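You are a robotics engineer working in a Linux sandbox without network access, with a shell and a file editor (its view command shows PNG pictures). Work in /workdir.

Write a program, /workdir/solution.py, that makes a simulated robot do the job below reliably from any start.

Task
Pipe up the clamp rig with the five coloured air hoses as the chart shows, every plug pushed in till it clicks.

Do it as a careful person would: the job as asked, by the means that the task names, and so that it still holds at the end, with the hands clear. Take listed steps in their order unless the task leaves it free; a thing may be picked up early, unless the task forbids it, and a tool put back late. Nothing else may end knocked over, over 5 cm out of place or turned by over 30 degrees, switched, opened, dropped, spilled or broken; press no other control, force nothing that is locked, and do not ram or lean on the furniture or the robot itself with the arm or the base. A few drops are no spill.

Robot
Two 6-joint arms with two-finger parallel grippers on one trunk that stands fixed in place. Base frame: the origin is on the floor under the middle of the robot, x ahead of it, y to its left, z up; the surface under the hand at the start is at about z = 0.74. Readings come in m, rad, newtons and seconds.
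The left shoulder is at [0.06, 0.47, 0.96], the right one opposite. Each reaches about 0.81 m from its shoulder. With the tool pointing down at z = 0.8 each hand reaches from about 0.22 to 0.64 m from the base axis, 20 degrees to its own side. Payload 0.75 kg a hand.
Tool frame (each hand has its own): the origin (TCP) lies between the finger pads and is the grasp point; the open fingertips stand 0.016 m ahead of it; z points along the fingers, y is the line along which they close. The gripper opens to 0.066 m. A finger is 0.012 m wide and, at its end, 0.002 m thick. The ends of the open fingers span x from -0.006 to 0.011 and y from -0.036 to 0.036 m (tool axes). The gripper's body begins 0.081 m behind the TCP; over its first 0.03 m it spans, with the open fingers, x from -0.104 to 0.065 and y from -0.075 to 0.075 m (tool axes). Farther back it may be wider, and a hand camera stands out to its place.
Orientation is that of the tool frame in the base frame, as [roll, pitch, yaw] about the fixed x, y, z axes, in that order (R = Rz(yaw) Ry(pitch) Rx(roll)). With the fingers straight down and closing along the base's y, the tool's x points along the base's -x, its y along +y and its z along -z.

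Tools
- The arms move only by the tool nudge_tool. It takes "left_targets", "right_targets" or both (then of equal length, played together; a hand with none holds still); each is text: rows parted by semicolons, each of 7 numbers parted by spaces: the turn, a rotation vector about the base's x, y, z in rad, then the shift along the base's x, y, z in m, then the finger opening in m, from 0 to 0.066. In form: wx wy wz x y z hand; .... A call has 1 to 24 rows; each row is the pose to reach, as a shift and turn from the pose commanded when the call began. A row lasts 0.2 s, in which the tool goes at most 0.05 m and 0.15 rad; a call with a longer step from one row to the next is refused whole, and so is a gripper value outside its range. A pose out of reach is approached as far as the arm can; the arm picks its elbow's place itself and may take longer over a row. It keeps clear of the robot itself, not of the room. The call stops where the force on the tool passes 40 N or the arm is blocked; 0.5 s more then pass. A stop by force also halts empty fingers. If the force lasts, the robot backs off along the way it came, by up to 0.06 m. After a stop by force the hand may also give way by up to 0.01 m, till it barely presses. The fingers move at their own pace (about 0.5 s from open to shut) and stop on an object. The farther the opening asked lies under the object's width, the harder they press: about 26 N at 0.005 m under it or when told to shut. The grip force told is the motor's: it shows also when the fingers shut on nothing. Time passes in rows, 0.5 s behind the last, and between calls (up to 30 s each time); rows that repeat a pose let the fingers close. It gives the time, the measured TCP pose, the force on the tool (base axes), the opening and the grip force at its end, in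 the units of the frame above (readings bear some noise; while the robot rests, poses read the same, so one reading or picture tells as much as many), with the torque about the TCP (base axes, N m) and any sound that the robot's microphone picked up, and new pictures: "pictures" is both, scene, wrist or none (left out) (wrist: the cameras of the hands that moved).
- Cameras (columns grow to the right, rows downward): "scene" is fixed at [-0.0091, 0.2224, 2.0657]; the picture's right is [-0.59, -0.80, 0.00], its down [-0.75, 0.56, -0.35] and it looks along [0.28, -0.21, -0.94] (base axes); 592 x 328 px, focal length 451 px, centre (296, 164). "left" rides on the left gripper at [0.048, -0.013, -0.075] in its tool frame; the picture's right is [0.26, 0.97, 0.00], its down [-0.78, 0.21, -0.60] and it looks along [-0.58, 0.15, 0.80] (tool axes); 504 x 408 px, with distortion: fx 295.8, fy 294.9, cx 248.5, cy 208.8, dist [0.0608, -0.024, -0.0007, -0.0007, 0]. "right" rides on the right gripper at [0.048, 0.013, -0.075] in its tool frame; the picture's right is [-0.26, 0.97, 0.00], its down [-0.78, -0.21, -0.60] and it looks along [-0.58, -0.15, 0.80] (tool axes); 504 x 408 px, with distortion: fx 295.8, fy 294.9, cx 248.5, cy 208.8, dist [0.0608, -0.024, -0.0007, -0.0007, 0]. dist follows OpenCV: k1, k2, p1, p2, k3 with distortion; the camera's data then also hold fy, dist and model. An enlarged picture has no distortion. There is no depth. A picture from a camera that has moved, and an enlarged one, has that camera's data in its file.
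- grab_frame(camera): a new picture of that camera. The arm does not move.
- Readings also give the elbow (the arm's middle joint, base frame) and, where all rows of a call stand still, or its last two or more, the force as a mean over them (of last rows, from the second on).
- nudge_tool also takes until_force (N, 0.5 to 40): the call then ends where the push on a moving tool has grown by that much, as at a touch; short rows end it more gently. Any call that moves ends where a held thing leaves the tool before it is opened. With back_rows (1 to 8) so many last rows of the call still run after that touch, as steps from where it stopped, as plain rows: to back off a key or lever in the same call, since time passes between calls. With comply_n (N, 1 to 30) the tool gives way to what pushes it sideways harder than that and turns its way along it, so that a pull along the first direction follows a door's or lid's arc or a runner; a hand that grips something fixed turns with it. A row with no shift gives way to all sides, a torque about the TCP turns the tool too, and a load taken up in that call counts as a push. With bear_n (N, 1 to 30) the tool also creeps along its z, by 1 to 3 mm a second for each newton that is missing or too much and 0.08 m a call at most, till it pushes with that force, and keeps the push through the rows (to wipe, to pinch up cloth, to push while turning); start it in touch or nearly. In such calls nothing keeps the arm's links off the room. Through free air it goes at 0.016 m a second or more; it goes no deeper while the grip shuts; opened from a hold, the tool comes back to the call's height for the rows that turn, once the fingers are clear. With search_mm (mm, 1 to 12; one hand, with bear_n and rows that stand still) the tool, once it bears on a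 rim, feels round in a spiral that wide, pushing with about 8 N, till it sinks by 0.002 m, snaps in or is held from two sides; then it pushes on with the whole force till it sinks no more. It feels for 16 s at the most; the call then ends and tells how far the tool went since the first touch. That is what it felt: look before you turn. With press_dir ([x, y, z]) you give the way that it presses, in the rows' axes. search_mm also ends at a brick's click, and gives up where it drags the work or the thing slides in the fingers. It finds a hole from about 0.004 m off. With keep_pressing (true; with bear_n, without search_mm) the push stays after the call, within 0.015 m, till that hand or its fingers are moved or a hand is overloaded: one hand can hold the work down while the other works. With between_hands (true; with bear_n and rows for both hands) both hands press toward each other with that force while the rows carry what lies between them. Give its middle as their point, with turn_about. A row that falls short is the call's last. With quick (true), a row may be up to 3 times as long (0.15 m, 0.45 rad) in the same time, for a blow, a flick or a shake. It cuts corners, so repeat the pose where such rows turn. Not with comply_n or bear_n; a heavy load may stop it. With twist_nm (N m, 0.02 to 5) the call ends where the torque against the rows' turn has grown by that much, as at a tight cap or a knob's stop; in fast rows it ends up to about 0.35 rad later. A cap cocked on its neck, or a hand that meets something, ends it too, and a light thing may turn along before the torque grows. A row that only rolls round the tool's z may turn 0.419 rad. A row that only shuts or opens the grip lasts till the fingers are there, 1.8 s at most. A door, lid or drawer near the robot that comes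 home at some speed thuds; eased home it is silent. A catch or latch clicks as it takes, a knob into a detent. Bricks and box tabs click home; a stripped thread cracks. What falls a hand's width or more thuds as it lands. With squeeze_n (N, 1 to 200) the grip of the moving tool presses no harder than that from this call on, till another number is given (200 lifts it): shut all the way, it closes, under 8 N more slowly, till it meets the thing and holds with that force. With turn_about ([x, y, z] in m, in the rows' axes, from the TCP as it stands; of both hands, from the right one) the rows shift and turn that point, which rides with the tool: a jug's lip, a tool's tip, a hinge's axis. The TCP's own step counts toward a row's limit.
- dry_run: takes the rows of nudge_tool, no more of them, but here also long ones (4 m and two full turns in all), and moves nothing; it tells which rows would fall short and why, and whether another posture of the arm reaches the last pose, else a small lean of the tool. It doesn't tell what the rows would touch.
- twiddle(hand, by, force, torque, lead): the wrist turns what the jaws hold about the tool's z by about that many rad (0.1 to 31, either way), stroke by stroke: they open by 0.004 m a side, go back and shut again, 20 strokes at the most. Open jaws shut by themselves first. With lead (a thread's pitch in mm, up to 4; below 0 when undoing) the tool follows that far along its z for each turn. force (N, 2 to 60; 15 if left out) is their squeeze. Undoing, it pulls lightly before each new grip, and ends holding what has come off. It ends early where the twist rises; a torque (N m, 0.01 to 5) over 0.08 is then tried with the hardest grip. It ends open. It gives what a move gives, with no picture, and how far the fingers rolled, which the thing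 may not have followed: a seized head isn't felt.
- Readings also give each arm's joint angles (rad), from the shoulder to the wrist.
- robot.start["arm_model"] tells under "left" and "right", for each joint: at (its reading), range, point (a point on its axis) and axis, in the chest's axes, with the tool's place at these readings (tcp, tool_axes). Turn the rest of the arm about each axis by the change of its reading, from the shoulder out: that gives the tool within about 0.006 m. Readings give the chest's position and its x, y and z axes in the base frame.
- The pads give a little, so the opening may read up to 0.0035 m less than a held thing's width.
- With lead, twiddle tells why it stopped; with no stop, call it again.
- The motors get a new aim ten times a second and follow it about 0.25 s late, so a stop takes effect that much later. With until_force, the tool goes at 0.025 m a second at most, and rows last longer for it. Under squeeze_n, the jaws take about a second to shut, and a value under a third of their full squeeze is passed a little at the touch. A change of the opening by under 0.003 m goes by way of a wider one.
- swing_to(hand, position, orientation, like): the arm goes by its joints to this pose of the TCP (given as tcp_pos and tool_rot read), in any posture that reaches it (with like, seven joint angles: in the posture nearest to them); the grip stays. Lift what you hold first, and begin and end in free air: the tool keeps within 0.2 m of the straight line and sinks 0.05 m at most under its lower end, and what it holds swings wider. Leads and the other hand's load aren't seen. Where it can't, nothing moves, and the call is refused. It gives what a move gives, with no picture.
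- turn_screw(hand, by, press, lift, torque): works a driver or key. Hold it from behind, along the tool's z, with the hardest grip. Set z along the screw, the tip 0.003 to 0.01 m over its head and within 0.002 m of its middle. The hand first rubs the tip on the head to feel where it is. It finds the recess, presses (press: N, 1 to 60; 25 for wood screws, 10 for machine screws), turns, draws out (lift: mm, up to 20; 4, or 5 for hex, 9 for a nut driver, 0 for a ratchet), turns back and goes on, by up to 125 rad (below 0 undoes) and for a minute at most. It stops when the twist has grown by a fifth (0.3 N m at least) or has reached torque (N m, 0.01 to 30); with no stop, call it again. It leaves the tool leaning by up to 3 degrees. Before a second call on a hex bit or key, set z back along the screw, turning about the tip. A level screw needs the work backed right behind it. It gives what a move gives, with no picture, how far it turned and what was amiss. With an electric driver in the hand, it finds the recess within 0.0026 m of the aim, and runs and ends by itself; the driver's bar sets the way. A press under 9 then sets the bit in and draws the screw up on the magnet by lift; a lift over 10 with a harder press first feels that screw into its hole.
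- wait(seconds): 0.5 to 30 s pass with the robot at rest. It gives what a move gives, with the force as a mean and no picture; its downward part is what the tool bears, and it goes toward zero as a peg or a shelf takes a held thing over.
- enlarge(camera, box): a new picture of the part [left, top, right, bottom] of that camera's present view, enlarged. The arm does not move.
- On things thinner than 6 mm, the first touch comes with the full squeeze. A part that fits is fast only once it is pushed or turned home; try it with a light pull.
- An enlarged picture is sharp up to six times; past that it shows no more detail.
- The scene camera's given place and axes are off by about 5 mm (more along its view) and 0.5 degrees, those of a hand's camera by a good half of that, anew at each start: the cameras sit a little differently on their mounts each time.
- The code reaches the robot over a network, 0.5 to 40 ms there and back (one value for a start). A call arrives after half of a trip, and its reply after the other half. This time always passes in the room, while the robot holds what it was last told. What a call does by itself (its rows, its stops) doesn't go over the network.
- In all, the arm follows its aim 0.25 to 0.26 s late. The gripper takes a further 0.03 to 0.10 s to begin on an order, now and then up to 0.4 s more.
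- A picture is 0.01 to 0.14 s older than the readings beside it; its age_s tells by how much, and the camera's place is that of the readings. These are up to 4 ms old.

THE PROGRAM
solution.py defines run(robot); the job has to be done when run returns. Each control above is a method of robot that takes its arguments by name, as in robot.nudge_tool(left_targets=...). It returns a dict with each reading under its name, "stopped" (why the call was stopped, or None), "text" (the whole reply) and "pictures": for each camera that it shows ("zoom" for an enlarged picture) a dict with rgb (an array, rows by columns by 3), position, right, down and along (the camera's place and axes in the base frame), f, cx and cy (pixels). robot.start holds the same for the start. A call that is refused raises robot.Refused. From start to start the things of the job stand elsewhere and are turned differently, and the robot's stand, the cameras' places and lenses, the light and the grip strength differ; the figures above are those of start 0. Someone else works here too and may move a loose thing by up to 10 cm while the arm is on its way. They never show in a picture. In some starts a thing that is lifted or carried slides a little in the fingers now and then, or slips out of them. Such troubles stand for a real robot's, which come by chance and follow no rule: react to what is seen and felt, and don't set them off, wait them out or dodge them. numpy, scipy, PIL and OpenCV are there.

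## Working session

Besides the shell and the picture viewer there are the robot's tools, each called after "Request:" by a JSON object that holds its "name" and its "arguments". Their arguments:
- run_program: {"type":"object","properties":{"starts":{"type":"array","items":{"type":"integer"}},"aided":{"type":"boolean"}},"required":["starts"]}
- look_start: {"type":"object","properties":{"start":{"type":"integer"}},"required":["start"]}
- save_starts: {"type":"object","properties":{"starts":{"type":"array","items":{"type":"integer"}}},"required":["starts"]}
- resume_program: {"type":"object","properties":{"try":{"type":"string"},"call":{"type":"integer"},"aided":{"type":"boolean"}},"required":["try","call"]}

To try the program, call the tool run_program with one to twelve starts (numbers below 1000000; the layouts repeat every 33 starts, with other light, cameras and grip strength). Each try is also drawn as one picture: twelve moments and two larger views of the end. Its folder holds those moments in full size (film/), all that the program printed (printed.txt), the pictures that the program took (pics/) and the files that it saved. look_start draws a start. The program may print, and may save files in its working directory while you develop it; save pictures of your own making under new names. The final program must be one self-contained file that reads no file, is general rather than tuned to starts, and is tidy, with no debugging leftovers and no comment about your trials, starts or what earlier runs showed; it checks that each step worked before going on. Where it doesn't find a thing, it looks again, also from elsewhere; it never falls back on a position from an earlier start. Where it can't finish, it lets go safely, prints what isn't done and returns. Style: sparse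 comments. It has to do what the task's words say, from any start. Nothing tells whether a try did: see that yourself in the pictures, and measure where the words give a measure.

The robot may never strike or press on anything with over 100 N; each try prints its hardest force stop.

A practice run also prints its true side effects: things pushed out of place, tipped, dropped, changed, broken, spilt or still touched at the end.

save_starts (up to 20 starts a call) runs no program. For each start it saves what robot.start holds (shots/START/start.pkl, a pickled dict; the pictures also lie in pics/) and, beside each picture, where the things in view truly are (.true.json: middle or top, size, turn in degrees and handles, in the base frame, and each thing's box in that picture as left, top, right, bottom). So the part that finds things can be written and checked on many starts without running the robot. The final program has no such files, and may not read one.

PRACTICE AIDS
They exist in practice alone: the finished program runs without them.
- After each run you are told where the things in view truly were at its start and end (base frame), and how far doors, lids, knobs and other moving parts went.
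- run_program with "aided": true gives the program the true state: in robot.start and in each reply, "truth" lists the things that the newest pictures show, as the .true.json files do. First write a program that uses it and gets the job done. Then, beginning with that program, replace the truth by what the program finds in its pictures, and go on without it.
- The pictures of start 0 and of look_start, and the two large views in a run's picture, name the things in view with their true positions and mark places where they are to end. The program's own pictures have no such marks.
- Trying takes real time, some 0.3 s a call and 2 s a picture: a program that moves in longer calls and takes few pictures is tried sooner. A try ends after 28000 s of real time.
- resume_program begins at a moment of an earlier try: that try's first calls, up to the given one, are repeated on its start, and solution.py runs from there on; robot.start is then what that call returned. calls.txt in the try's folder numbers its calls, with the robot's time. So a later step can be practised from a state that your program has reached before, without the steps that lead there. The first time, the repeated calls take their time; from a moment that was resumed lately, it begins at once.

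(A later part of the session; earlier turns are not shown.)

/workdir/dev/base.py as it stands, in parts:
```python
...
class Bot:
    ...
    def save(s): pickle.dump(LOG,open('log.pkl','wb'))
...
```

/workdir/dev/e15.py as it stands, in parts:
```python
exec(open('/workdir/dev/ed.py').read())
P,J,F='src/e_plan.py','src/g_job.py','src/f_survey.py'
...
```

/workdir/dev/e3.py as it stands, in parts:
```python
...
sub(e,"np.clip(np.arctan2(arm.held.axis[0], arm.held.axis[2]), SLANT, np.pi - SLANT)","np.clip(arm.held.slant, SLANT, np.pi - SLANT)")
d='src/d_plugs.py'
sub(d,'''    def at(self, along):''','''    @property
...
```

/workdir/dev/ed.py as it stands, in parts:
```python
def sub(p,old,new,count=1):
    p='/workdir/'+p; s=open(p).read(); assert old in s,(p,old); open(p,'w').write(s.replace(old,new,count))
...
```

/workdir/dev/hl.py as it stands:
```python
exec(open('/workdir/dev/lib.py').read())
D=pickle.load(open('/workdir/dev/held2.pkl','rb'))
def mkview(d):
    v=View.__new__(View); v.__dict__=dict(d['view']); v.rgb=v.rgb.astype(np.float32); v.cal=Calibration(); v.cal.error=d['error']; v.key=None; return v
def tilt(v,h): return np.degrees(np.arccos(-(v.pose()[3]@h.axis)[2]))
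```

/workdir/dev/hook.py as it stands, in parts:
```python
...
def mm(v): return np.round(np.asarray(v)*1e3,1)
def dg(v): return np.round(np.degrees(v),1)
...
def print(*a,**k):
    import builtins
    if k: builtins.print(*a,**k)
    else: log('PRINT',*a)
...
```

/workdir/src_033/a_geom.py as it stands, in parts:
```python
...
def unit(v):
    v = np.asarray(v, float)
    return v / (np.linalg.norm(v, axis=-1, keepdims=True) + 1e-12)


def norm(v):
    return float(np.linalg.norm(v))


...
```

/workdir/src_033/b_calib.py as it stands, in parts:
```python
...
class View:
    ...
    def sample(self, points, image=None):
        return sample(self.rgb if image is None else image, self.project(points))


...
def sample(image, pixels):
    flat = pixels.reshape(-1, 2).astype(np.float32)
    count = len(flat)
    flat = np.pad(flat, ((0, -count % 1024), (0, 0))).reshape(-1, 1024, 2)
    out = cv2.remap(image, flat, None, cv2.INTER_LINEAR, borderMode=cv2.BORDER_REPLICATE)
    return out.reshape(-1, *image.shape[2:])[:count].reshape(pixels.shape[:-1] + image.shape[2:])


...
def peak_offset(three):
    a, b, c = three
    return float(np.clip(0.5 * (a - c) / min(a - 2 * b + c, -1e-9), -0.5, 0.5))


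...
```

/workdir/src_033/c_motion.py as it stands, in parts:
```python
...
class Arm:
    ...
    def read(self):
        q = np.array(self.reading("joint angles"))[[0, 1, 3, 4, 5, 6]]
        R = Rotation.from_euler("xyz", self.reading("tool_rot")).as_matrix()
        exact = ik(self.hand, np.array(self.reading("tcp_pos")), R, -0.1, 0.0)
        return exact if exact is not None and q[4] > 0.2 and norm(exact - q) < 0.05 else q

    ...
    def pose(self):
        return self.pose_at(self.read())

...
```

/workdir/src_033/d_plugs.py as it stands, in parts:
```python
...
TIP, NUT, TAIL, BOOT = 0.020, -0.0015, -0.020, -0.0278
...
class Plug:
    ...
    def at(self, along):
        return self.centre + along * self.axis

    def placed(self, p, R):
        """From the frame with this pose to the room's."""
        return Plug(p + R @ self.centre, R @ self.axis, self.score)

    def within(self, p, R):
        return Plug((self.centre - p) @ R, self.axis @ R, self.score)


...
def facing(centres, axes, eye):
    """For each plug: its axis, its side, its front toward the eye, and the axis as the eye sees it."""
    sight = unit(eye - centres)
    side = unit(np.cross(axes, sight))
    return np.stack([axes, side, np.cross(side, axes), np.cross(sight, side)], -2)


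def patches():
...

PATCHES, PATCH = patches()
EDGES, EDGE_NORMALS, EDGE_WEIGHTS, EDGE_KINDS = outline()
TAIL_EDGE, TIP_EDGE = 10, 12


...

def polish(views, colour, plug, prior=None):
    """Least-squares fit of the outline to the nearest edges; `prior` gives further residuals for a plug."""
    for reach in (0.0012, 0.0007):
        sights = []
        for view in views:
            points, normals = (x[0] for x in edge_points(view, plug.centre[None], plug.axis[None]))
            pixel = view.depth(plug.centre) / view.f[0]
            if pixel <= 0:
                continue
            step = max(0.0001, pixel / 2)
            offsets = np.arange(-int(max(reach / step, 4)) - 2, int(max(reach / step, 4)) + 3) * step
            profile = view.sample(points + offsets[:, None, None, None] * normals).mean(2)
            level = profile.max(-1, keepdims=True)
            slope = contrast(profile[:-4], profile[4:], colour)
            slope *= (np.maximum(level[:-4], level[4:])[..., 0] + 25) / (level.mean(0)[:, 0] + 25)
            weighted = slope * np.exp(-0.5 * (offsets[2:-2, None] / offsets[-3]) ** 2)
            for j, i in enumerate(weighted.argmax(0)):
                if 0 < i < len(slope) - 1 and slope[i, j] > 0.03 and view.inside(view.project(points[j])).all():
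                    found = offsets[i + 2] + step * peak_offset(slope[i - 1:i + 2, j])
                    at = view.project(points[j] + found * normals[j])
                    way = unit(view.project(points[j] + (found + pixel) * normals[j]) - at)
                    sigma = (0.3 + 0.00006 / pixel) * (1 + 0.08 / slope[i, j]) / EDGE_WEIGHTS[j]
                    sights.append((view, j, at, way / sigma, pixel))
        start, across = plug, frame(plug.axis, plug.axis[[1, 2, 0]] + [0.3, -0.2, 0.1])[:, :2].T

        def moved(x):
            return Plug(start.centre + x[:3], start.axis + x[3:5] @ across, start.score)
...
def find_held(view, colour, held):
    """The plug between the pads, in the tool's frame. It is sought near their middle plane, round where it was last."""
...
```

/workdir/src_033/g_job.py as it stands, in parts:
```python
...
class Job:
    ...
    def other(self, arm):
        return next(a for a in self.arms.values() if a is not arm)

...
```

View /workdir/dev/v/s.png

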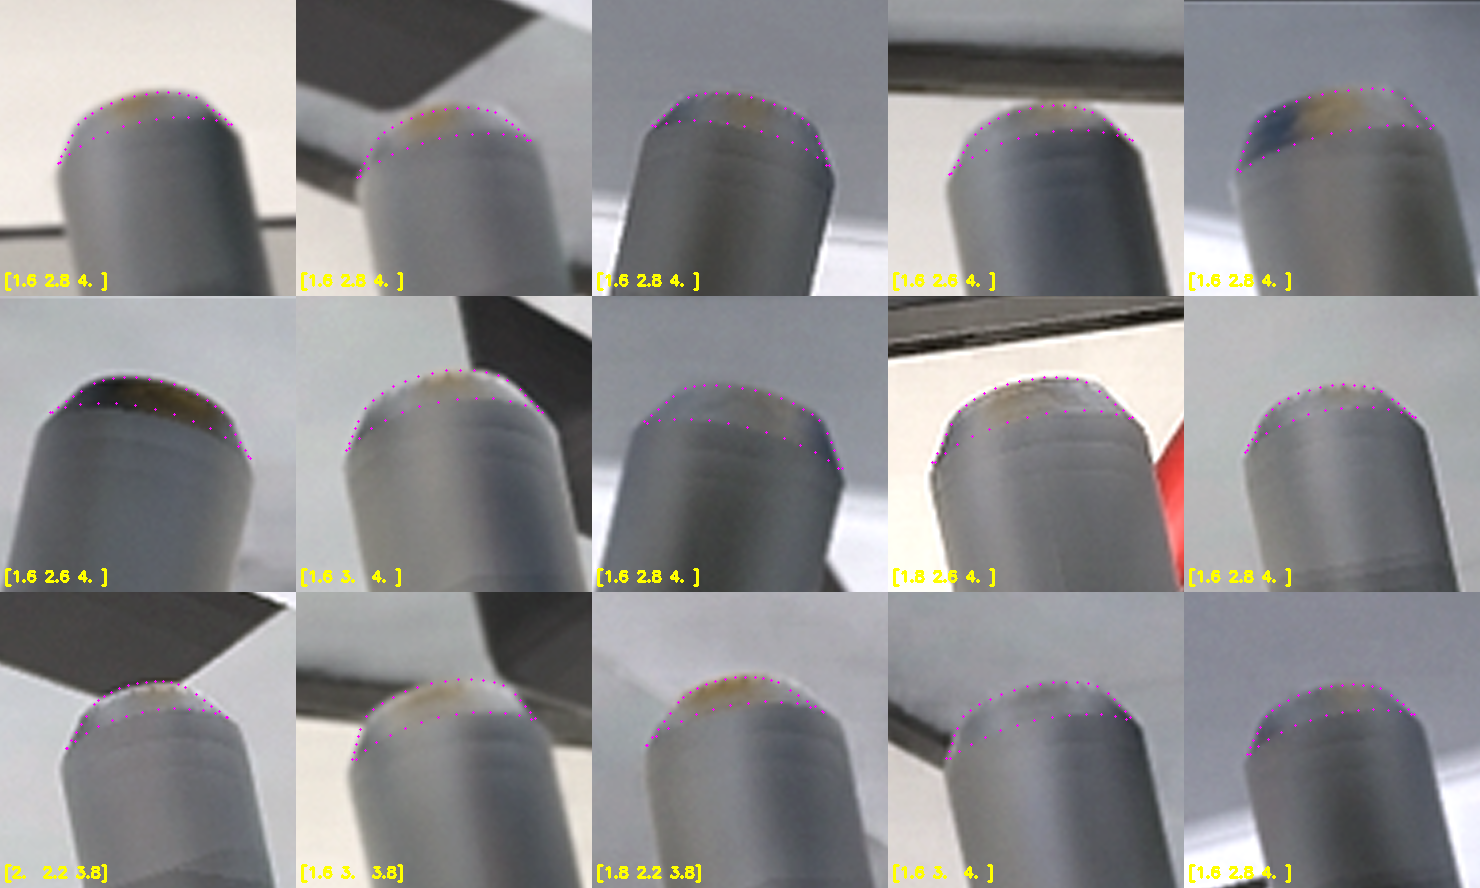

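```bash
cd /workdir && cat > dev/e16.py <<'E'
exec(open('/workdir/dev/ed.py').read())
P='src/d_plugs.py'
sub(P,"""PATCHES, PATCH = patches()
""",'''def chamfer():
    """Stretches of both rims and both flanks of the chamfer at a plug's tip: points and outward normals."""
    k = np.linspace(0, 1, 5)
    rims, stretches = np.array([(0.0199, 0.0027), (0.0183, 0.00395)]), []
    for (t, r), start in itertools.product(rims, (0.6, 1.25, 1.9)):
        a = start + 0.65 * k
        stretches.append((np.c_[0 * k + t, r * np.cos(a), r * np.sin(a), 0 * k], unit(np.c_[0 * k, np.cos(a) / 2, 0 * k, np.sin(a)])))
    t, r = np.linspace(*rims, 7)[1:-1].T
    for s in (-1, 1):
        stretches.append((np.c_[t, 0.9 * s * r, 0.43 * r, 0 * k], unit(np.tile([0, s, 0, 1], (5, 1)))))
    return [np.array(x) for x in zip(*stretches)]


PATCHES, PATCH = patches()
''')
sub(P,"""TAIL_EDGE, TIP_EDGE = 10, 12
""","""CHAMFER, CHAMFER_NORMALS = chamfer()
TAIL_EDGE, TIP_EDGE = 10, 12
""")
sub(P,'''def polish(views, colour, plug, prior=None):
    """Least-squares fit of the outline to the nearest edges; `prior` gives further residuals for a plug."""
''','''def chamfer_match(view, plug, offsets):
    """How well the tip's chamfer shows at each of these offsets; either of its rims alone could be taken for the other."""
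    basis = facing(plug.centre, plug.axis, view.eye)
    points = plug.centre + CHAMFER @ basis + offsets[:, None, None, None] * basis[3]
    inner, outer = (view.sample(points + way * 0.00017 * CHAMFER_NORMALS @ basis).mean(2) for way in (-1, 1))
    steps = np.linalg.norm(inner - outer, axis=-1) / (np.maximum(inner, outer).max(-1) + 25)
    return (steps ** POW).mean(1) ** (1 / POW)


POW = 0.5
def polish(views, colour, plug, prior=None):
    """Least-squares fit of the outline to the nearest edges; `prior` gives further residuals for a plug in the fingers."""
''')
sub(P,"""            weighted = slope * np.exp""","""            if prior:
                slope[:, TIP_EDGE] = chamfer_match(view, plug, offsets[2:-2])
            weighted = slope * np.exp""")
E
python3 dev/e16.py && cat > dev/t86.py <<'E'
exec(open('/workdir/dev/hl.py').read())
if len(sys.argv)>1: exec(sys.argv[1])
rows=[]
for d in D:
    v=mkview(d); old=Plug(*d['held']); new=find_held(v,d['col'],Plug(*d['prev'])); p,R=v.pose()[2:]
    rows.append((tilt(v,old),tilt(v,new),d['truth']['tilt'],d['mode']=='insert',-1 if d['enter'] is None else d['enter'],dg(new.slant-old.slant),*mm(new.at(TIP)-old.at(TIP)),
        norm(old.placed(p,R).centre-d['truth']['centre'])*1e3,norm(new.placed(p,R).centre-d['truth']['centre'])*1e3,int(d['run'][-2:]),d['n']))
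a=np.array(rows,float); np.save('/workdir/dev/v/h.npy',a); np.set_printoptions(precision=1)
for m,name in ((a[:,3]==1,'insert'),(a[:,3]==0,'other')):
    for k in (0,1):
        e=np.abs(a[m,k]-a[m,2]); print(name,k,m.sum(),'rms %.2f'%np.sqrt((e**2).mean()),'>3:',(e>3).sum(),'>4.5:',(e>4.5).sum(),'pos %.2f'%a[m,9+k].mean())
print('median change',np.median(a[:,5:9],0))
m=(a[:,3]==1)&((np.abs(a[:,5])>2.5)|(np.abs(a[:,1]-a[:,2])>3.5)); print(a[m][:,[0,1,2,4,5,11,12]])
E
time python3 dev/t86.py
```

```text
Still running in the background as job /tmp/bash_jobs.1000/a17f7c4de343 (pid 12002).
```

```bash
cat /tmp/bash_jobs.1000/a17f7c4de343/stdout /tmp/bash_jobs.1000/a17f7c4de343/stderr; top -bn1 | head -12; free -m
```

```text
insert 0 474 rms 2.73 >3: 48 >4.5: 26 pos 4.39
insert 1 474 rms 2.59 >3: 29 >4.5: 15 pos 4.36
other 0 590 rms 4.33 >3: 87 >4.5: 50 pos 4.37
other 1 590 rms 4.09 >3: 56 >4.5: 24 pos 4.36
median change [-0.1  0.   0.   0. ]
[[   3.5    0.7    2.     0.    -3.6   28.   329. ]
 [   4.6    4.8   11.    -1.     0.1   31.   210. ]
 [   0.4    0.7    7.     0.     0.    31.   212. ]
 [   1.3    1.3    6.     0.     0.    31.   224. ]
 [   6.6    0.4    2.    -1.    -6.2   31.   333. ]
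 [   8.6    8.2   12.    -1.     0.2   32.   136. ]
 [  14.2   14.3    8.    -1.     0.    33.   232. ]
 [   7.     3.3    9.    -1.    -3.7   33.   518. ]
 [   6.5    2.3    0.    -1.     4.2   33.   674. ]
 [   3.3    1.1    1.     1.    -4.1   39.   299. ]
 [  35.5   35.9    2.    -1.    -0.4   43.   455. ]
 [  42.1   42.2   37.    -1.     0.1   43.   457. ]
 [   0.4    3.1    2.     0.     2.9   57.   352. ]
 [   2.6    1.5    3.     0.     3.8   60.   445. ]
 [   4.9    1.4    7.    -1.    -3.6   60.   417. ]
 [  11.5    5.9   11.    -1.     7.2   62.   254. ]
 [   0.8    2.5    4.     0.     2.9   62.   619. ]
 [   0.1    2.7    5.     0.     2.8   62.   633. ]
 [   6.6    3.8    3.    -1.    -2.8   70.   331. ]
 [   0.7    2.9    1.     0.    -2.9   70.   488. ]
 [   4.2    0.8    1.     0.    -4.8   74.    86. ]
 [   3.3    0.9    2.     0.     2.9   76.   387. ]
 [   0.6    2.7    5.     1.     3.1   76.   401. ]
 [   3.9    3.6    0.     1.     0.3   92.    83. ]
 [   2.6    0.5    3.     0.     3.1   92.   108. ]
 [   0.2    0.4    4.     0.     0.2   92.   369. ]
 [   0.3    0.5    4.     1.     0.3   92.   382. ]
 [   4.1    7.9   10.     0.     3.7   97.   201. ]
 [   1.1    3.3    5.     1.     4.4   97.   213. ]
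 [   3.1    0.5    3.     1.    -2.6   97.   266. ]
 [   7.7   17.9   17.    -1.   -10.    97.  1282. ]
 [   2.9    7.1   11.     0.    -4.2   36.   519. ]
 [   7.8    1.2    6.    -1.     8.7   36.   535. ]
 [   1.3    5.4    7.     0.     4.2   36.   680. ]
 [   2.5    1.2    4.    -1.    -3.4   36.   692. ]
 [   1.4    4.4    3.     0.     3.    38.   163. ]
 [   4.     0.2    3.    -1.     3.8   38.   319. ]
 [   0.1    0.2    7.     0.     0.1   38.   321. ]
 [   0.7    0.7    7.     0.     0.    38.   334. ]
 [   0.1    3.8    7.     0.     3.8   38.   417. ]
 [   1.     3.6    6.     0.     4.3   38.   428. ]
 [   0.5    4.1    7.     0.     4.2   38.   440. ]
 [   0.     0.1    7.     0.    -0.1   38.   504. ]
 [   1.     3.7    6.     0.     4.3   38.   517. ]
 [   0.6    0.6    7.     0.    -0.    38.   529. ]
 [   2.5    1.4    3.    -1.     3.8   40.   497. ]
 [   0.7    4.     6.     0.     3.6   40.   499. ]
 [   0.6    3.1    5.     1.     3.3   40.   515. ]
 [   3.5    0.6    3.     0.    -3.    46.   287. ]
 [   4.4    0.5    2.    -1.    -4.    47.   420. ]
 [   0.7    1.6    7.     0.     1.    48.   486. ]
 [  13.7   14.5   10.    -1.     0.7   49.   374. ]
 [   7.2    0.2    2.     0.    -7.    50.    90. ]
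 [   1.6    5.2    7.     1.     3.6   51.   519. ]]

real	19m46.513s
user	17m12.728s
sys	2m20.289s
top - 06:16:44 up 13:06,  0 users,  load average: 1.03, 1.13, 1.08
Tasks: 73 total, 1 running, 72 sleep, 0 d-sleep, 0 stopped, 0 zombie
%Cpu(s):  0.0 us,  2.3 sy,  0.0 ni, 95.3 id,  2.3 wa,  0.0 hi,  0.0 si,  0.0 st 
MiB Mem :   3987.3 total,   3395.6 free,    408.1 used,    437.1 buff/cache     
MiB Swap:      0.0 total,      0.0 free,      0.0 used.   3579.2 avail Mem 

  PID USER      PR  NI    VIRT    RES    SHR S  %CPU  %MEM     TIME+ COMMAND
    1 root      10 -10   69792  14580  10052 S   4.9   0.4   5:39.71 process_a+
    2 root      20   0       0      0      0 S   0.0   0.0   0:00.01 kthreadd
    3 root      20   0       0      0      0 S   0.0   0.0   0:00.00 pool_work+
    4 root       0 -20       0      0      0 I   0.0   0.0   0:00.00 kworker/R+
    5 root       0 -20       0      0      0 I   0.0   0.0   0:00.00 kworker/R+
               total        used        free      shared  buff/cache   available
Mem:            3987         408        3395          13         437        3579
Swap:              0           0           0
```

```bash
cd /workdir && cat > dev/t87.py <<'E'
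exec(open('/workdir/dev/hl.py').read())
bad=[('031_start31',212),('032_start62',633),('033_start36',680),('033_start38',334),('033_start38',417),('033_start40',499),('033_start48',486),('032_start92',369)]
np.set_printoptions(precision=2,linewidth=250)
ls0=least_squares
def least_squares(f,x,**k):
    r=ls0(f,x,**k); print('   res',np.round(r.fun[6:],1)); return r
for d in D:
    if (d['run'],d['n']) in bad:
        v=mkview(d); p,R=v.pose()[2:]; pl=Plug(*d['held']).placed(p,R)
        print(d['run'],d['n'],d['truth']['tilt'],(100*chamfer_match(v,pl,np.arange(-16,25,2)*1e-4)).round().astype(int))
        n=polish([v],d['col'],pl,lambda a: [(a.at(-0.011) - p) @ R[:, 1] / 0.001, a.axis @ R[:, 1] / 0.02]).within(p,R)
        print('   tilt',round(tilt(v,n),1),'dslant',dg(n.slant-Plug(*d['held']).slant))
E
python3 dev/t87.py
```

```text
031_start31 212 7 [ 6  6  5  5  6  6  6  7  8  6  5  5 11 13 13  8  5  5  5  4  1]
   res [ 2.4  0.1  0.  -0.3  0.   1.2  0.3  1.2 -0.2 -0.8 -1.6 -0.2  0.2 -0.2  0.3]
   res [ 2.4  0.3 -0.2 -0.3  0.1  1.  -0.3 -0.1 -0.6 -0.3 -1.3 -0.3  0.4 -0.2  0.4]
   tilt 4.3 dslant 4.1
032_start62 633 5 [ 3  4  3  1  1  3  4  3  5  4  5  7 13 14  8  5  5  5  3  1  1]
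   res [ 1.3 -0.4 -0.2 -0.1 -1.  -0.1 -0.9  0.1  0.4 -0.6 -0.3 -0.3  0.2 -0.2 -0.1]
   res [ 1.6 -0.1 -0.3 -0.1 -1.  -0.2 -0.8 -0.1 -0.1 -0.2 -0.8 -0.5  0.1 -0.2 -0. ]
   tilt 2.7 dslant 2.8
032_start92 369 4 [ 8 11  6  4  7  5  6  9 29 27  8 12 11  7  6 14 14  6 12  7  5]
   res [-0.1  0.1 -4.4  4.2  0.2 -0.8 -0.5 -1.7 -0.3 -0.2 -0.5 -0.3  0.3 -0.2  0.4]
   res [-0.   0.3 -3.   0.2  0.1 -0.7 -0.5 -1.6 -0.3 -0.2 -0.4 -0.3  0.3 -0.2  0.4]
   tilt 0.4 dslant 0.2
033_start36 680 7 [ 4  4  4  4  6  5  3  6 11  9  7  6  6 13 22 22 16  9 10 11 15]
   res [-0.4  6.3 -0.   0.6  1.1 -2.3 -0.1 -4.  -0.1 -0.6 -3.3 -0.3  0.5 -0.3 -0.7]
   res [-0.3 -0.1 -0.1  0.9  0.6 -1.9  0.1 -0.  -0.6 -3.4 -0.3  0.4 -0.3 -0.9]
   tilt 1.4 dslant 0.2
033_start38 334 7 [ 5  5  3  3  5  6  5  8 10  6  4  5 11 11  9  9  7  5  4  3  1]
   res [-1.8 -0.3  1.2  6.6 -0.3  0.  -0.6 -1.2 -0.2 -0.3 -3.  -0.5  0.4 -0.2  0.6]
   res [-1.7 -0.2  1.3  0.2 -0.3  0.  -0.6 -1.4 -0.1 -0.3 -3.  -0.5  0.4 -0.2  0.6]
   tilt 0.7 dslant -0.0
033_start38 417 7 [ 5  4  4  3  6  6  4 10  8  5  3  6 12  9  8  7  4  2  2  1  1]
   res [-1.6 -0.2  1.1  0.3 -0.2 -0.  -0.6 -1.5 -0.1 -0.3 -3.  -0.5  0.4 -0.2  0.6]
   res [-1.7 -0.2  1.2  0.3 -0.1  0.  -0.6 -1.5 -0.1 -0.4 -3.  -0.5  0.4 -0.2  0.6]
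   tilt 0.3 dslant -0.2
033_start40 499 6 [ 3  3  4  3  4  2  4  6  6  6  4  4  9 21 25 16  9  7  7  6  4]
   res [ 0.   5.8 -0.1 -0.3  0.2 -0.1 -1.  -1.4  0.8 -0.6  0.1  0.   0.3  0.3]
   res [ 0.2  1.9 -0.2 -0.7  0.  -0.2 -0.9 -2.4  0.5 -1.4 -0.4 -0.3  0.2  0.2  0. ]
   tilt 4.2 dslant 3.7
033_start48 486 7 [ 5  6  5  4  3  6  6  8  8  5  6  5  4  9 25 33 23 24 15  9 16]
   res [-0.5  0.6  6.  -0.3 -0.5 -1.1 -0.7 -1.6  0.2 -1.1 -2.7 -0.5  0.8  0.  -0.4]
   res [-0.5  0.6  3.6 -0.4 -0.7 -0.8 -0.7 -1.4  0.2 -1.3 -2.1 -0.5  0.8  0.1 -0.3]
   tilt 1.5 dslant 0.8
```

```bash
cd /workdir && cat > dev/e17.py <<'E'
exec(open('/workdir/dev/ed.py').read())
P='src/d_plugs.py'
sub(P,"""            if prior:
                slope[:, TIP_EDGE] = chamfer_match(view, plug, offsets[2:-2])
""","""            widen = np.ones(len(EDGES))
            if prior:
                widen[TIP_EDGE] = WIDEN
                slope[:, TIP_EDGE] = chamfer_match(view, plug, widen[TIP_EDGE] * offsets[2:-2])
""")
sub(P,"found = offsets[i + 2] + step * peak_offset(slope[i - 1:i + 2, j])","found = widen[j] * (offsets[i + 2] + step * peak_offset(slope[i - 1:i + 2, j]))")
sub(P,"POW = 0.5","POW = 0.5\nWIDEN = 1.7")
E
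python3 dev/e17.py; cat > dev/t88.py <<'E'
exec(open('/workdir/dev/hl.py').read())
np.set_printoptions(precision=1)
S=[d for d in D if d['mode']=='insert' and d['enter'] is not None]; del D
RES=[]; ls0=least_squares
def least_squares(f,x,**k):
    r=ls0(f,x,**k)
    if len(r.fun)==21: RES.append(r.fun[6:])
    return r
for opt in sys.argv[1:]:
    exec(opt); rows=[]; RES.clear()
    for d in S:
        v=mkview(d); old=Plug(*d['held']); p,R=v.pose()[2:]
        new=polish([v],d['col'],old.placed(p,R),lambda a: [(a.at(-0.011) - p) @ R[:, 1] / 0.001, a.axis @ R[:, 1] / 0.02]).within(p,R)
        rows.append((tilt(v,old),tilt(v,new),d['truth']['tilt'],d['enter'],dg(new.slant-old.slant),int(d['run'][-2:]),d['n']))
    a=np.array(rows,float); e=np.abs(a[:,1]-a[:,2]); e0=np.abs(a[:,0]-a[:,2])
    print(opt,'rms %.2f (old %.2f)'%(np.sqrt((e**2).mean()),np.sqrt((e0**2).mean())),'>3:',(e>3).sum(),(e0>3).sum(),'>4.5:',(e>4.5).sum(),(e0>4.5).sum(),'med ds',np.median(a[:,4]))
print(np.median(RES,0)); print(a[(e>3)|((np.abs(a[:,4])>2.5)&(a[:,3]==1))])
E
time python3 dev/t88.py "POW=0.3" "POW=1" "WIDEN=2.2;POW=0.5" "WIDEN=1.7"
```

```text
POW=0.3 rms 1.88 (old 2.19) >3: 12 32 >4.5: 3 19 med ds -0.1
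POW=1 rms 1.92 (old 2.19) >3: 13 32 >4.5: 7 19 med ds -0.1
WIDEN=2.2;POW=0.5 rms 1.82 (old 2.19) >3: 12 32 >4.5: 1 19 med ds -0.1
WIDEN=1.7 rms 1.87 (old 2.19) >3: 13 32 >4.5: 3 19 med ds -0.1
[-0.2  0.5 -0.1  0.3 -0.1 -0.7 -0.  -0.5 -0.2  0.1 -0.2 -0.1  0.   0.1  0.1]
[[  3.3   1.    1.    1.   -4.   39.  299. ]
 [  1.4   4.4   1.    1.    3.1  39.  496. ]
 [  0.7   1.    4.    1.    0.2  45.  229. ]
 [  0.6   2.8   5.    1.    3.2  76.  401. ]
 [  3.9   3.6   0.    1.    0.3  92.   83. ]
 [  0.2   0.4   4.    0.    0.2  92.  369. ]
 [  0.3   0.5   4.    1.    0.3  92.  382. ]
 [  1.1   3.3   5.    1.    4.4  97.  213. ]
 [  1.5   1.8   5.    0.    0.3  35.  449. ]
 [  0.1   3.8   7.    0.    3.8  38.  321. ]
 [  0.7   0.8   7.    0.   -0.1  38.  334. ]
 [  0.1   3.8   7.    0.    3.8  38.  417. ]
 [  1.    1.    6.    0.   -0.1  38.  428. ]
 [  0.6   0.6   7.    0.   -0.   38.  529. ]
 [  6.6   5.6   2.    1.   -1.   40.  125. ]
 [  0.6   3.2   5.    1.    3.4  40.  515. ]
 [  0.6   0.7   4.    1.    0.1  42.  363. ]
 [  0.9   2.6   1.    1.    3.   50.  532. ]
 [  1.6   5.3   7.    1.    3.6  51.  519. ]]
real	3m34.857s
user	3m32.615s
sys	0m0.890s
```

```bash
cd /workdir; ls; wc -l src/*.py; cat src/d_plugs.py
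```

```text
__pycache__
dev
pics
runs
shots
solution.py
src
src_024
src_026
src_027
src_031
src_032
src_033
start0
  115 src/a_geom.py
  279 src/b_calib.py
  251 src/c_motion.py
  342 src/d_plugs.py
  296 src/e_plan.py
  128 src/f_survey.py
  611 src/g_job.py
 2022 total

# ---------------------------------------------------------------- finding plugs

PAINT = {"red": (198, 70, 65), "blue": (60, 113, 218), "yellow": (222, 184, 56), "green": (65, 155, 90),
         "white": (238, 232, 225)}
HAND_SHADOW = np.array([1.5, 0, 0])

# A plug along its axis, from its middle toward the tip (m), and its radii.
TIP, NUT, TAIL, BOOT = 0.020, -0.0015, -0.020, -0.0278
TIP_R, STEM_R, BODY_R, BOOT_R, HOSE_R = 0.0025, 0.00365, 0.0073, 0.00465, 0.003


class Plug:
    def __init__(self, centre, axis, score=0.0):
        self.centre, self.axis, self.score = np.asarray(centre, float), unit(axis), score

    @property
    def slant(self):
        """For a plug in the tool's frame: its angle to the fingers."""
        return np.arctan2(self.axis[0], self.axis[2])

    def at(self, along):
        return self.centre + along * self.axis

    def placed(self, p, R):
        """From the frame with this pose to the room's."""
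        return Plug(p + R @ self.centre, R @ self.axis, self.score)

    def within(self, p, R):
        return Plug((self.centre - p) @ R, self.axis @ R, self.score)


def tone(rgb):
    """Log brightness and two numbers for the hue, scaled so that 1 is a plain difference."""
    rgb = np.asarray(rgb, np.float32)
    top = rgb.max(-1) + 12
    r, g, b = np.moveaxis(rgb, -1, 0)
    return np.stack([np.log(top) / 0.3, (r - (g + b) / 2) / top / 0.16, 0.866 * (g - b) / top / 0.16], -1)


def paint(tones, colour):
    """How well these tones fit a hose colour, 0 to 1."""
    hue = tone(PAINT[colour])[1:]
    if colour == "white":
        return np.exp(-((tones[..., 1:] - hue) ** 2).sum(-1) / 1.2) * np.clip((tones[..., 0] - 13.6) / 1.5, 0, 1)
    along = tones[..., 1:] @ hue / (hue @ hue)
    across = tones[..., 1:] @ [-hue[1], hue[0]] / (hue @ hue) / np.maximum(along, 0.1)
    return np.clip(along * 1.6 - 0.25, 0, 1) * np.exp(-(across / 0.24) ** 2)


def tones_of(view):
    if view.tones is None:
        view.tones = tone(cv2.GaussianBlur(view.rgb, (0, 0), 0.6))
    return view.tones


def facing(centres, axes, eye):
    """For each plug: its axis, its side, its front toward the eye, and the axis as the eye sees it."""
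    sight = unit(eye - centres)
    side = unit(np.cross(axes, sight))
    return np.stack([axes, side, np.cross(side, axes), np.cross(sight, side)], -2)


def patches():
    def row(along, across, radius=0.0):
        return [(t, a, np.sqrt(max(radius ** 2 - a * a, 0)), 0) for t in along for a in across]

    groups = {"body": row((-0.005, -0.011, -0.017), (-0.004, 0, 0.004), BODY_R),
              "beside": row((-0.006, -0.016), (-0.0105, 0.0105)), "beside boot": row((-0.025,), (-0.008, 0.008)),
              "boot": row((-0.024,), (-0.002, 0.002), 0.0035), "nut": row((0.003,), (-0.005, 0, 0.005), BODY_R),
              "hose": row((-0.033,), (0,)), "stem": row((0.014,), (-0.0018, 0.0018))}
    ends = np.cumsum([len(g) for g in groups.values()])
    return np.concatenate(list(groups.values())), {k: slice(e - len(g), e) for (k, g), e in zip(groups.items(), ends)}


def outline():
    """Stretches of a plug's outline: points, outward normals, weights, and what lies inside."""
    k = np.linspace(0, 1, 5)[:, None]
    stretches = []
    for t0, r0, t1, r1, weight, kind in ((-0.004, BODY_R, -0.010, BODY_R, 1.0, "body"), (-0.012, BODY_R, -0.018, BODY_R, 1.0, "body"),
                                         (-0.022, 0.00425, -0.0265, 0.00355, 0.6, "boot"), (0.011, STEM_R, 0.016, STEM_R, 0.7, "steel")):
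        for s in (-1, 1):
            stretches.append(((1 - k) * [t0, s * r0, 0, 0] + k * [t1, s * r1, 0, 0], 0 * k + [0, s, 0, 0], weight, kind))
    for t, r, a0, a1, way, kind in ((NUT, BODY_R, 0.6, 1.4, 1, "paint"), (NUT, BODY_R, 1.74, 2.54, 1, "paint"),
                                    (TAIL, BOOT_R, 0.9, 2.24, -1, "paint"), (BOOT, HOSE_R, 0.9, 2.24, 1, "paint"),
                                    (TIP, TIP_R, 0.9, 2.24, 1, "steel")):
        a = a0 + k * (a1 - a0)
        stretches.append((np.c_[0 * k + t, r * np.cos(a), r * np.sin(a), 0 * k], 0 * k + [0, 0, 0, way], 0.8 if t == TIP else 1.0, kind))
    return [np.array(x) for x in zip(*stretches)]


def chamfer():
    """Stretches of both rims and both flanks of the chamfer at a plug's tip: points and outward normals."""
    k = np.linspace(0, 1, 5)
    rims, stretches = np.array([(0.0199, 0.0027), (0.0183, 0.00395)]), []
    for (t, r), start in itertools.product(rims, (0.6, 1.25, 1.9)):
        a = start + 0.65 * k
        stretches.append((np.c_[0 * k + t, r * np.cos(a), r * np.sin(a), 0 * k], unit(np.c_[0 * k, np.cos(a) / 2, 0 * k, np.sin(a)])))
    t, r = np.linspace(*rims, 7)[1:-1].T
    for s in (-1, 1):
        stretches.append((np.c_[t, 0.9 * s * r, 0.43 * r, 0 * k], unit(np.tile([0, s, 0, 1], (5, 1)))))
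    return [np.array(x) for x in zip(*stretches)]


PATCHES, PATCH = patches()
EDGES, EDGE_NORMALS, EDGE_WEIGHTS, EDGE_KINDS = outline()
CHAMFER, CHAMFER_NORMALS = chamfer()
TAIL_EDGE, TIP_EDGE = 10, 12


def contrast(inner, outer, colour):
    """How strongly each stretch of the outline stands out in the way it should."""
    step = (inner - outer) / (np.maximum(inner, outer).max(-1, keepdims=True) + 25)
    hue = unit(np.ones(3) if colour == "white" else PAINT[colour] - np.mean(PAINT[colour]))
    painted, plain = step @ hue * (1.0 if colour == "white" else 1.7), np.linalg.norm(step, axis=-1)
    body = plain if colour == "white" else painted
    return np.select([EDGE_KINDS == "paint", EDGE_KINDS == "body", EDGE_KINDS == "boot"], [painted, body, -1.7 * step.mean(-1)], plain)


def edge_points(view, centres, axes):
    basis = facing(centres, axes, view.eye)[:, None]
    points = centres[:, None, None] + EDGES @ basis
    ahead = ((view.eye - centres) * axes).sum(-1)[:, None, None]
    points[:, TAIL_EDGE] += (ahead > TAIL) * (BODY_R - BOOT_R) * basis[:, :, 2]
    points[:, TIP_EDGE] -= (ahead > TIP) * 2 * EDGES[TIP_EDGE, :, 2:3] * basis[:, :, 2]
    return points, EDGE_NORMALS @ basis


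def patch_score(view, colour, centres, axes):
    """How much the areas where these plugs would lie look like a plug, about 0 to 1."""
    pixels = view.project(centres[:, None] + PATCHES @ facing(centres, axes, view.eye))
    tones = sample(tones_of(view), pixels)
    mean = {name: tones[:, at].mean(1) for name, at in PATCH.items()}
    body, boot = mean["body"], mean["boot"]
    alike = np.exp(-0.5 * (((tones - body[:, None]) * [0.8, 1, 1]) ** 2).sum(-1))
    part = {name: alike[:, at].mean(1) for name, at in PATCH.items()}
    if colour == "white":
        # It may be as grey as what is behind it, so it is told by the shades that follow each other along it.
        shape = (1 - 0.15 * part["beside"]) * np.clip(0.4 + 0.3 * (mean["beside boot"] - boot)[:, 0], 0.5, 1)
        for name, shade, weight in (("hose", 0, 0.6), ("boot", 3.8, 0.95), ("nut", 1.8, 0.7), ("stem", 2.4, 0.6)):
            off = (mean[name] - body + [shade, 0, 0]) / [1.2, 0.7, 0.7]
            shape *= 1 - weight + weight * np.exp(-0.5 * (off ** 2).sum(1))
    else:
        black = np.clip((15.2 - boot[:, 0]) / 1.5, 0, 1) * np.linalg.norm((body - boot)[:, 1:], axis=1)
        dark = np.clip(np.maximum(body[:, 0] - boot[:, 0], black) / 2.5, 0, 1)
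        shape = ((0.3 + 0.7 * dark) * (1 - 0.4 * part["beside"] - 0.2 * part["beside boot"]) * (1 - 0.6 * part["nut"])
                 * (0.7 + 0.3 * part["hose"]))
    return paint(body, colour) * part["body"] * shape * view.inside(pixels[:, PATCH["body"]]).all(1)


def edge_score(view, colour, centres, axes, spread):
    points, normals = edge_points(view, centres, axes)
    spread = max(spread, 0.9 * np.median(view.depth(centres)) / view.f[0])
    inner, outer = (view.sample(points + way * spread * normals).mean(2) for way in (-1, 1))
    return np.tanh(np.maximum(contrast(inner, outer, colour), 0) ** 0.7 * 1.5) @ EDGE_WEIGHTS / EDGE_WEIGHTS.sum()


def plug_score(views, colour, centres, axes, spread=None):
    scores = np.array([patch_score(v, colour, centres, axes) for v in views])
    if spread:
        scores = np.sqrt(scores) * np.array([edge_score(v, colour, centres, axes, spread) for v in views])
    return scores.mean(0)


def improve(views, colour, plug, shift=0.003, swing=0.2, rounds=12, count=220):
    """The best-looking pose near this one, by a narrowing random search."""
    rng = np.random.default_rng(0)
    across = frame(plug.axis, plug.axis[[1, 2, 0]] + [0.3, -0.2, 0.1])[:, :2].T
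    middle = plug.at(-0.011)
    mean, cov = np.zeros(5), np.diag(np.array([shift] * 3 + [swing] * 2) ** 2)
    for k in range(rounds):
        x = np.vstack([mean, rng.multivariate_normal(mean, cov, count)])
        axes = unit(plug.axis + x[:, 3:] @ across)
        centres = middle + x[:, :3] + 0.011 * axes
        score = plug_score(views, colour, centres, axes, max(0.0005, 0.0018 * 0.8 ** k))
        best = x[np.argsort(-score)[:count // 8]]
        cov = 0.3 * cov + 0.7 * (best - mean).T @ (best - mean) / len(best)
        mean = best.mean(0)
    i = score.argmax()
    return Plug(centres[i], axes[i], score[i])


def chamfer_match(view, plug, offsets):
    """How well the tip's chamfer shows at each of these offsets; either of its rims alone could be taken for the other."""
    basis = facing(plug.centre, plug.axis, view.eye)
    points = plug.centre + CHAMFER @ basis + offsets[:, None, None, None] * basis[3]
    inner, outer = (view.sample(points + way * 0.00017 * CHAMFER_NORMALS @ basis).mean(2) for way in (-1, 1))
    steps = np.linalg.norm(inner - outer, axis=-1) / (np.maximum(inner, outer).max(-1) + 25)
    return (steps ** POW).mean(1) ** (1 / POW)


POW = 0.5
WIDEN = 1.7
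def polish(views, colour, plug, prior=None):
    """Least-squares fit of the outline to the nearest edges; `prior` gives further residuals for a plug in the fingers."""
    for reach in (0.0012, 0.0007):
        sights = []
        for view in views:
            points, normals = (x[0] for x in edge_points(view, plug.centre[None], plug.axis[None]))
            pixel = view.depth(plug.centre) / view.f[0]
            if pixel <= 0:
                continue
            step = max(0.0001, pixel / 2)
            offsets = np.arange(-int(max(reach / step, 4)) - 2, int(max(reach / step, 4)) + 3) * step
            profile = view.sample(points + offsets[:, None, None, None] * normals).mean(2)
            level = profile.max(-1, keepdims=True)
            slope = contrast(profile[:-4], profile[4:], colour)
            slope *= (np.maximum(level[:-4], level[4:])[..., 0] + 25) / (level.mean(0)[:, 0] + 25)
            widen = np.ones(len(EDGES))
            if prior:
                widen[TIP_EDGE] = WIDEN
                slope[:, TIP_EDGE] = chamfer_match(view, plug, widen[TIP_EDGE] * offsets[2:-2])
            weighted = slope * np.exp(-0.5 * (offsets[2:-2, None] / offsets[-3]) ** 2)
            for j, i in enumerate(weighted.argmax(0)):
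                if 0 < i < len(slope) - 1 and slope[i, j] > 0.03 and view.inside(view.project(points[j])).all():
                    found = widen[j] * (offsets[i + 2] + step * peak_offset(slope[i - 1:i + 2, j]))
                    at = view.project(points[j] + found * normals[j])
                    way = unit(view.project(points[j] + (found + pixel) * normals[j]) - at)
                    sigma = (0.3 + 0.00006 / pixel) * (1 + 0.08 / slope[i, j]) / EDGE_WEIGHTS[j]
                    sights.append((view, j, at, way / sigma, pixel))
        start, across = plug, frame(plug.axis, plug.axis[[1, 2, 0]] + [0.3, -0.2, 0.1])[:, :2].T

        def moved(x):
            return Plug(start.centre + x[:3], start.axis + x[3:5] @ across, start.score)

        def residuals(x):
            p, out = moved(x), [x[:3] / 0.004, x[3:5] / 0.15, x[5:] / 0.0002]
            for view, swell in zip(views, x[5:]):
                points, normals = (e[0] for e in edge_points(view, p.centre[None], p.axis[None]))
                points[:4] += swell * normals[:4]
                pixels = view.project(points)
                out.append([((pixels[j] - at) * way).sum(1).mean() for v, j, at, way, _ in sights if v is view])
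            return np.concatenate(out + ([prior(p)] if prior else []))

        plug = moved(least_squares(residuals, np.zeros(5 + len(views)), loss="cauchy", f_scale=1.5,
                                   x_scale=[0.001] * 3 + [0.03] * 2 + [0.0002] * len(views), max_nfev=15).x)
    return plug


def find_held(view, colour, held):
    """The plug between the pads, in the tool's frame. It is sought near their middle plane, round where it was last."""
    p, R = view.pose()[2:]
    start = np.r_[held.at(-0.011) * [1, 0, 1], held.slant]

    def poses(x):
        axes = np.c_[np.sin(x[:, 3]), 0 * x[:, 3], np.cos(x[:, 3])] @ R.T
        return p + x[:, :3] @ R.T + 0.011 * axes, axes

    def rate(x, spread):
        centres, axes = poses(x)
        tones = sample(tones_of(view), view.project(centres[:, None] + PATCHES[PATCH["body"]] @ facing(centres, axes, view.eye)))
        score = edge_score(view, colour, centres, axes, spread) * np.sqrt(paint(tones + HAND_SHADOW, colour).mean(1))
        return score - 0.02 * np.linalg.norm((x - start) / [0.01, 0.0012, 0.01, 0.4], axis=1)

    steps = np.array([0.002, 0.0007, 0.002, 0.12])
    x = start + np.mgrid[-7:8, 0:1, -6:7, -6:7].reshape(4, -1).T * steps
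    for k in range(6):
        score = rate(x, max(0.0004, 0.0015 * 0.7 ** k))
        best = x[np.argsort(-score)[:60 if k < 2 else 16]]
        x = best[:, None] + np.mgrid[-1:2, -1:2, -1:2, -1:2].reshape(4, -1).T * steps * 0.75 ** k * [0.5, 1, 1, 0.5]
        x = np.unique(x.reshape(-1, 4).round(6), axis=0)
    centres, axes = poses(best[:1])
    plug = Plug(centres[0], axes[0], score.max())
    return polish([view], colour, plug, lambda a: [(a.at(-0.011) - p) @ R[:, 1] / 0.001, a.axis @ R[:, 1] / 0.02]).within(p, R)


def anchors(view, colour, depth, count=10):
    """Pixels that may be the middle of a plug's body or of its boot, each with that place along the plug."""
    tones, scale = tones_of(view), view.f[0] / depth
    painted = paint(tones, colour).astype(np.float32)

    def blob(image, radius):
        return cv2.GaussianBlur(image, (0, 0), radius * scale) - cv2.GaussianBlur(image, (0, 0), 2.2 * radius * scale)

    near = cv2.GaussianBlur(painted, (0, 0), 0.008 * scale)
    bodies = blob(painted * tones[..., 0] if colour == "white" else painted, 0.0048)
    for response, along in ((bodies, -0.011), (np.minimum(-blob(tones[..., 0], 0.0025), 1.5) * near, -0.024)):
        size = int(0.012 * scale) | 1
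        v, u = np.nonzero((response == cv2.dilate(response, np.ones((size, size)))) & (response > 0.03))
        for i in np.argsort(-response[v, u])[:count * (4 if colour == "white" else 1)]:
            yield np.array([u[i], v[i]], float), along


def find_plugs(views, colour, low, high, toward=None, keep=4):
    """The plugs of this colour in the box from `low` to `high`, the clearest first; `toward` is about where they point."""
    low, high = np.asarray(low, float), np.asarray(high, float)

    def allowed(axes):
        return 1 if toward is None else axes @ toward > 0.5

    leads = []
    angles = np.linspace(0, 2 * np.pi, 30, endpoint=False)
    for view in views:
        depth = np.clip(view.depth((low + high) / 2), 0.09, 0.4)
        for pixel, along in anchors(view, colour, depth):
            ray = view.rays([pixel])[0]
            points = view.eye + np.arange(0.06, 0.6, 0.003)[:, None] * ray
            points = points[np.all((points > low) & (points < high), axis=1)]
            if not len(points):
                continue
            x, y, _ = frame(ray, view.pose()[1][:, 0]).T
            flat = np.cos(angles)[:, None] * x + np.sin(angles)[:, None] * y
            tries = np.array([(p, unit(f + t * ray), f) for p in points[np.linspace(0, len(points) - 1, 3).astype(int)]
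                              for f in flat for t in (-0.7, 0.0, 0.7)])
            score = patch_score(view, colour, tries[:, 0] - along * tries[:, 1], tries[:, 1]) * allowed(tries[:, 1])
            leads.append((score.max(), points, tries[score.argmax(), 2], ray, along))
    rough = []
    for _, points, flat, ray, along in sorted(leads, key=lambda lead: -lead[0])[:8 * keep]:
        axes = np.tile([unit(flat + t * ray) for t in np.tan(np.linspace(-1.0, 1.0, 9))], (len(points), 1))
        centres = np.repeat(points, 9, axis=0) - along * axes
        score = plug_score(views, colour, centres, axes, 0.002) * allowed(axes)
        rough.append(Plug(centres[score.argmax()], axes[score.argmax()], score.max()))
    plugs = distinct([improve(views, colour, plug) for plug in distinct(rough, 0.007)[:keep]])
    return [plug for plug in plugs if plug.score > 0.15]


def distinct(plugs, gap=0.012):
    kept = []
    for plug in sorted(plugs, key=lambda p: -p.score):
        if all(norm(plug.at(-0.011) - other.at(-0.011)) > gap for other in kept):
            kept.append(plug)
    return kept


def trace_hose(views, colour, plug, count=11, step=0.015):
    """Points along the hose that leaves a plug, as two pictures show it."""
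    bends = np.mgrid[-3:4, -3:4].reshape(2, -1).T * 0.13
    paths, ways, scores = plug.at(BOOT)[None, None], -plug.axis[None], np.zeros(1)
    for _ in range(count):
        across = unit(np.cross(ways, views[0].eye - plug.centre))
        ways = unit(ways[:, None] + bends @ np.stack([across, np.cross(ways, across)], 1)).reshape(-1, 3)
        paths = np.repeat(paths, len(bends), axis=0)
        scores = (scores[:, None] - 1.5 * (bends ** 2).sum(1)).ravel()
        points = paths[:, -1] + np.array([0.33, 0.67, 1])[:, None, None] * step * ways
        for view in views:
            aside = 2.2 * HOSE_R * unit(np.cross(ways, points - view.eye))
            middle, left, right = (sample(tones_of(view), view.project(points + k * aside)) for k in (0, -1, 1))
            ridge = np.sqrt(np.maximum(((middle - left) * (middle - right)).sum(-1), 0))
            scores += (np.tanh(3 * ridge) * (0.3 + 0.7 * paint(middle, colour))).mean(0)
        best = np.argsort(-scores)[:60]
        paths, ways, scores = np.concatenate([paths[best], points[-1, best, None]], 1), ways[best], scores[best]
    return paths[0]
```

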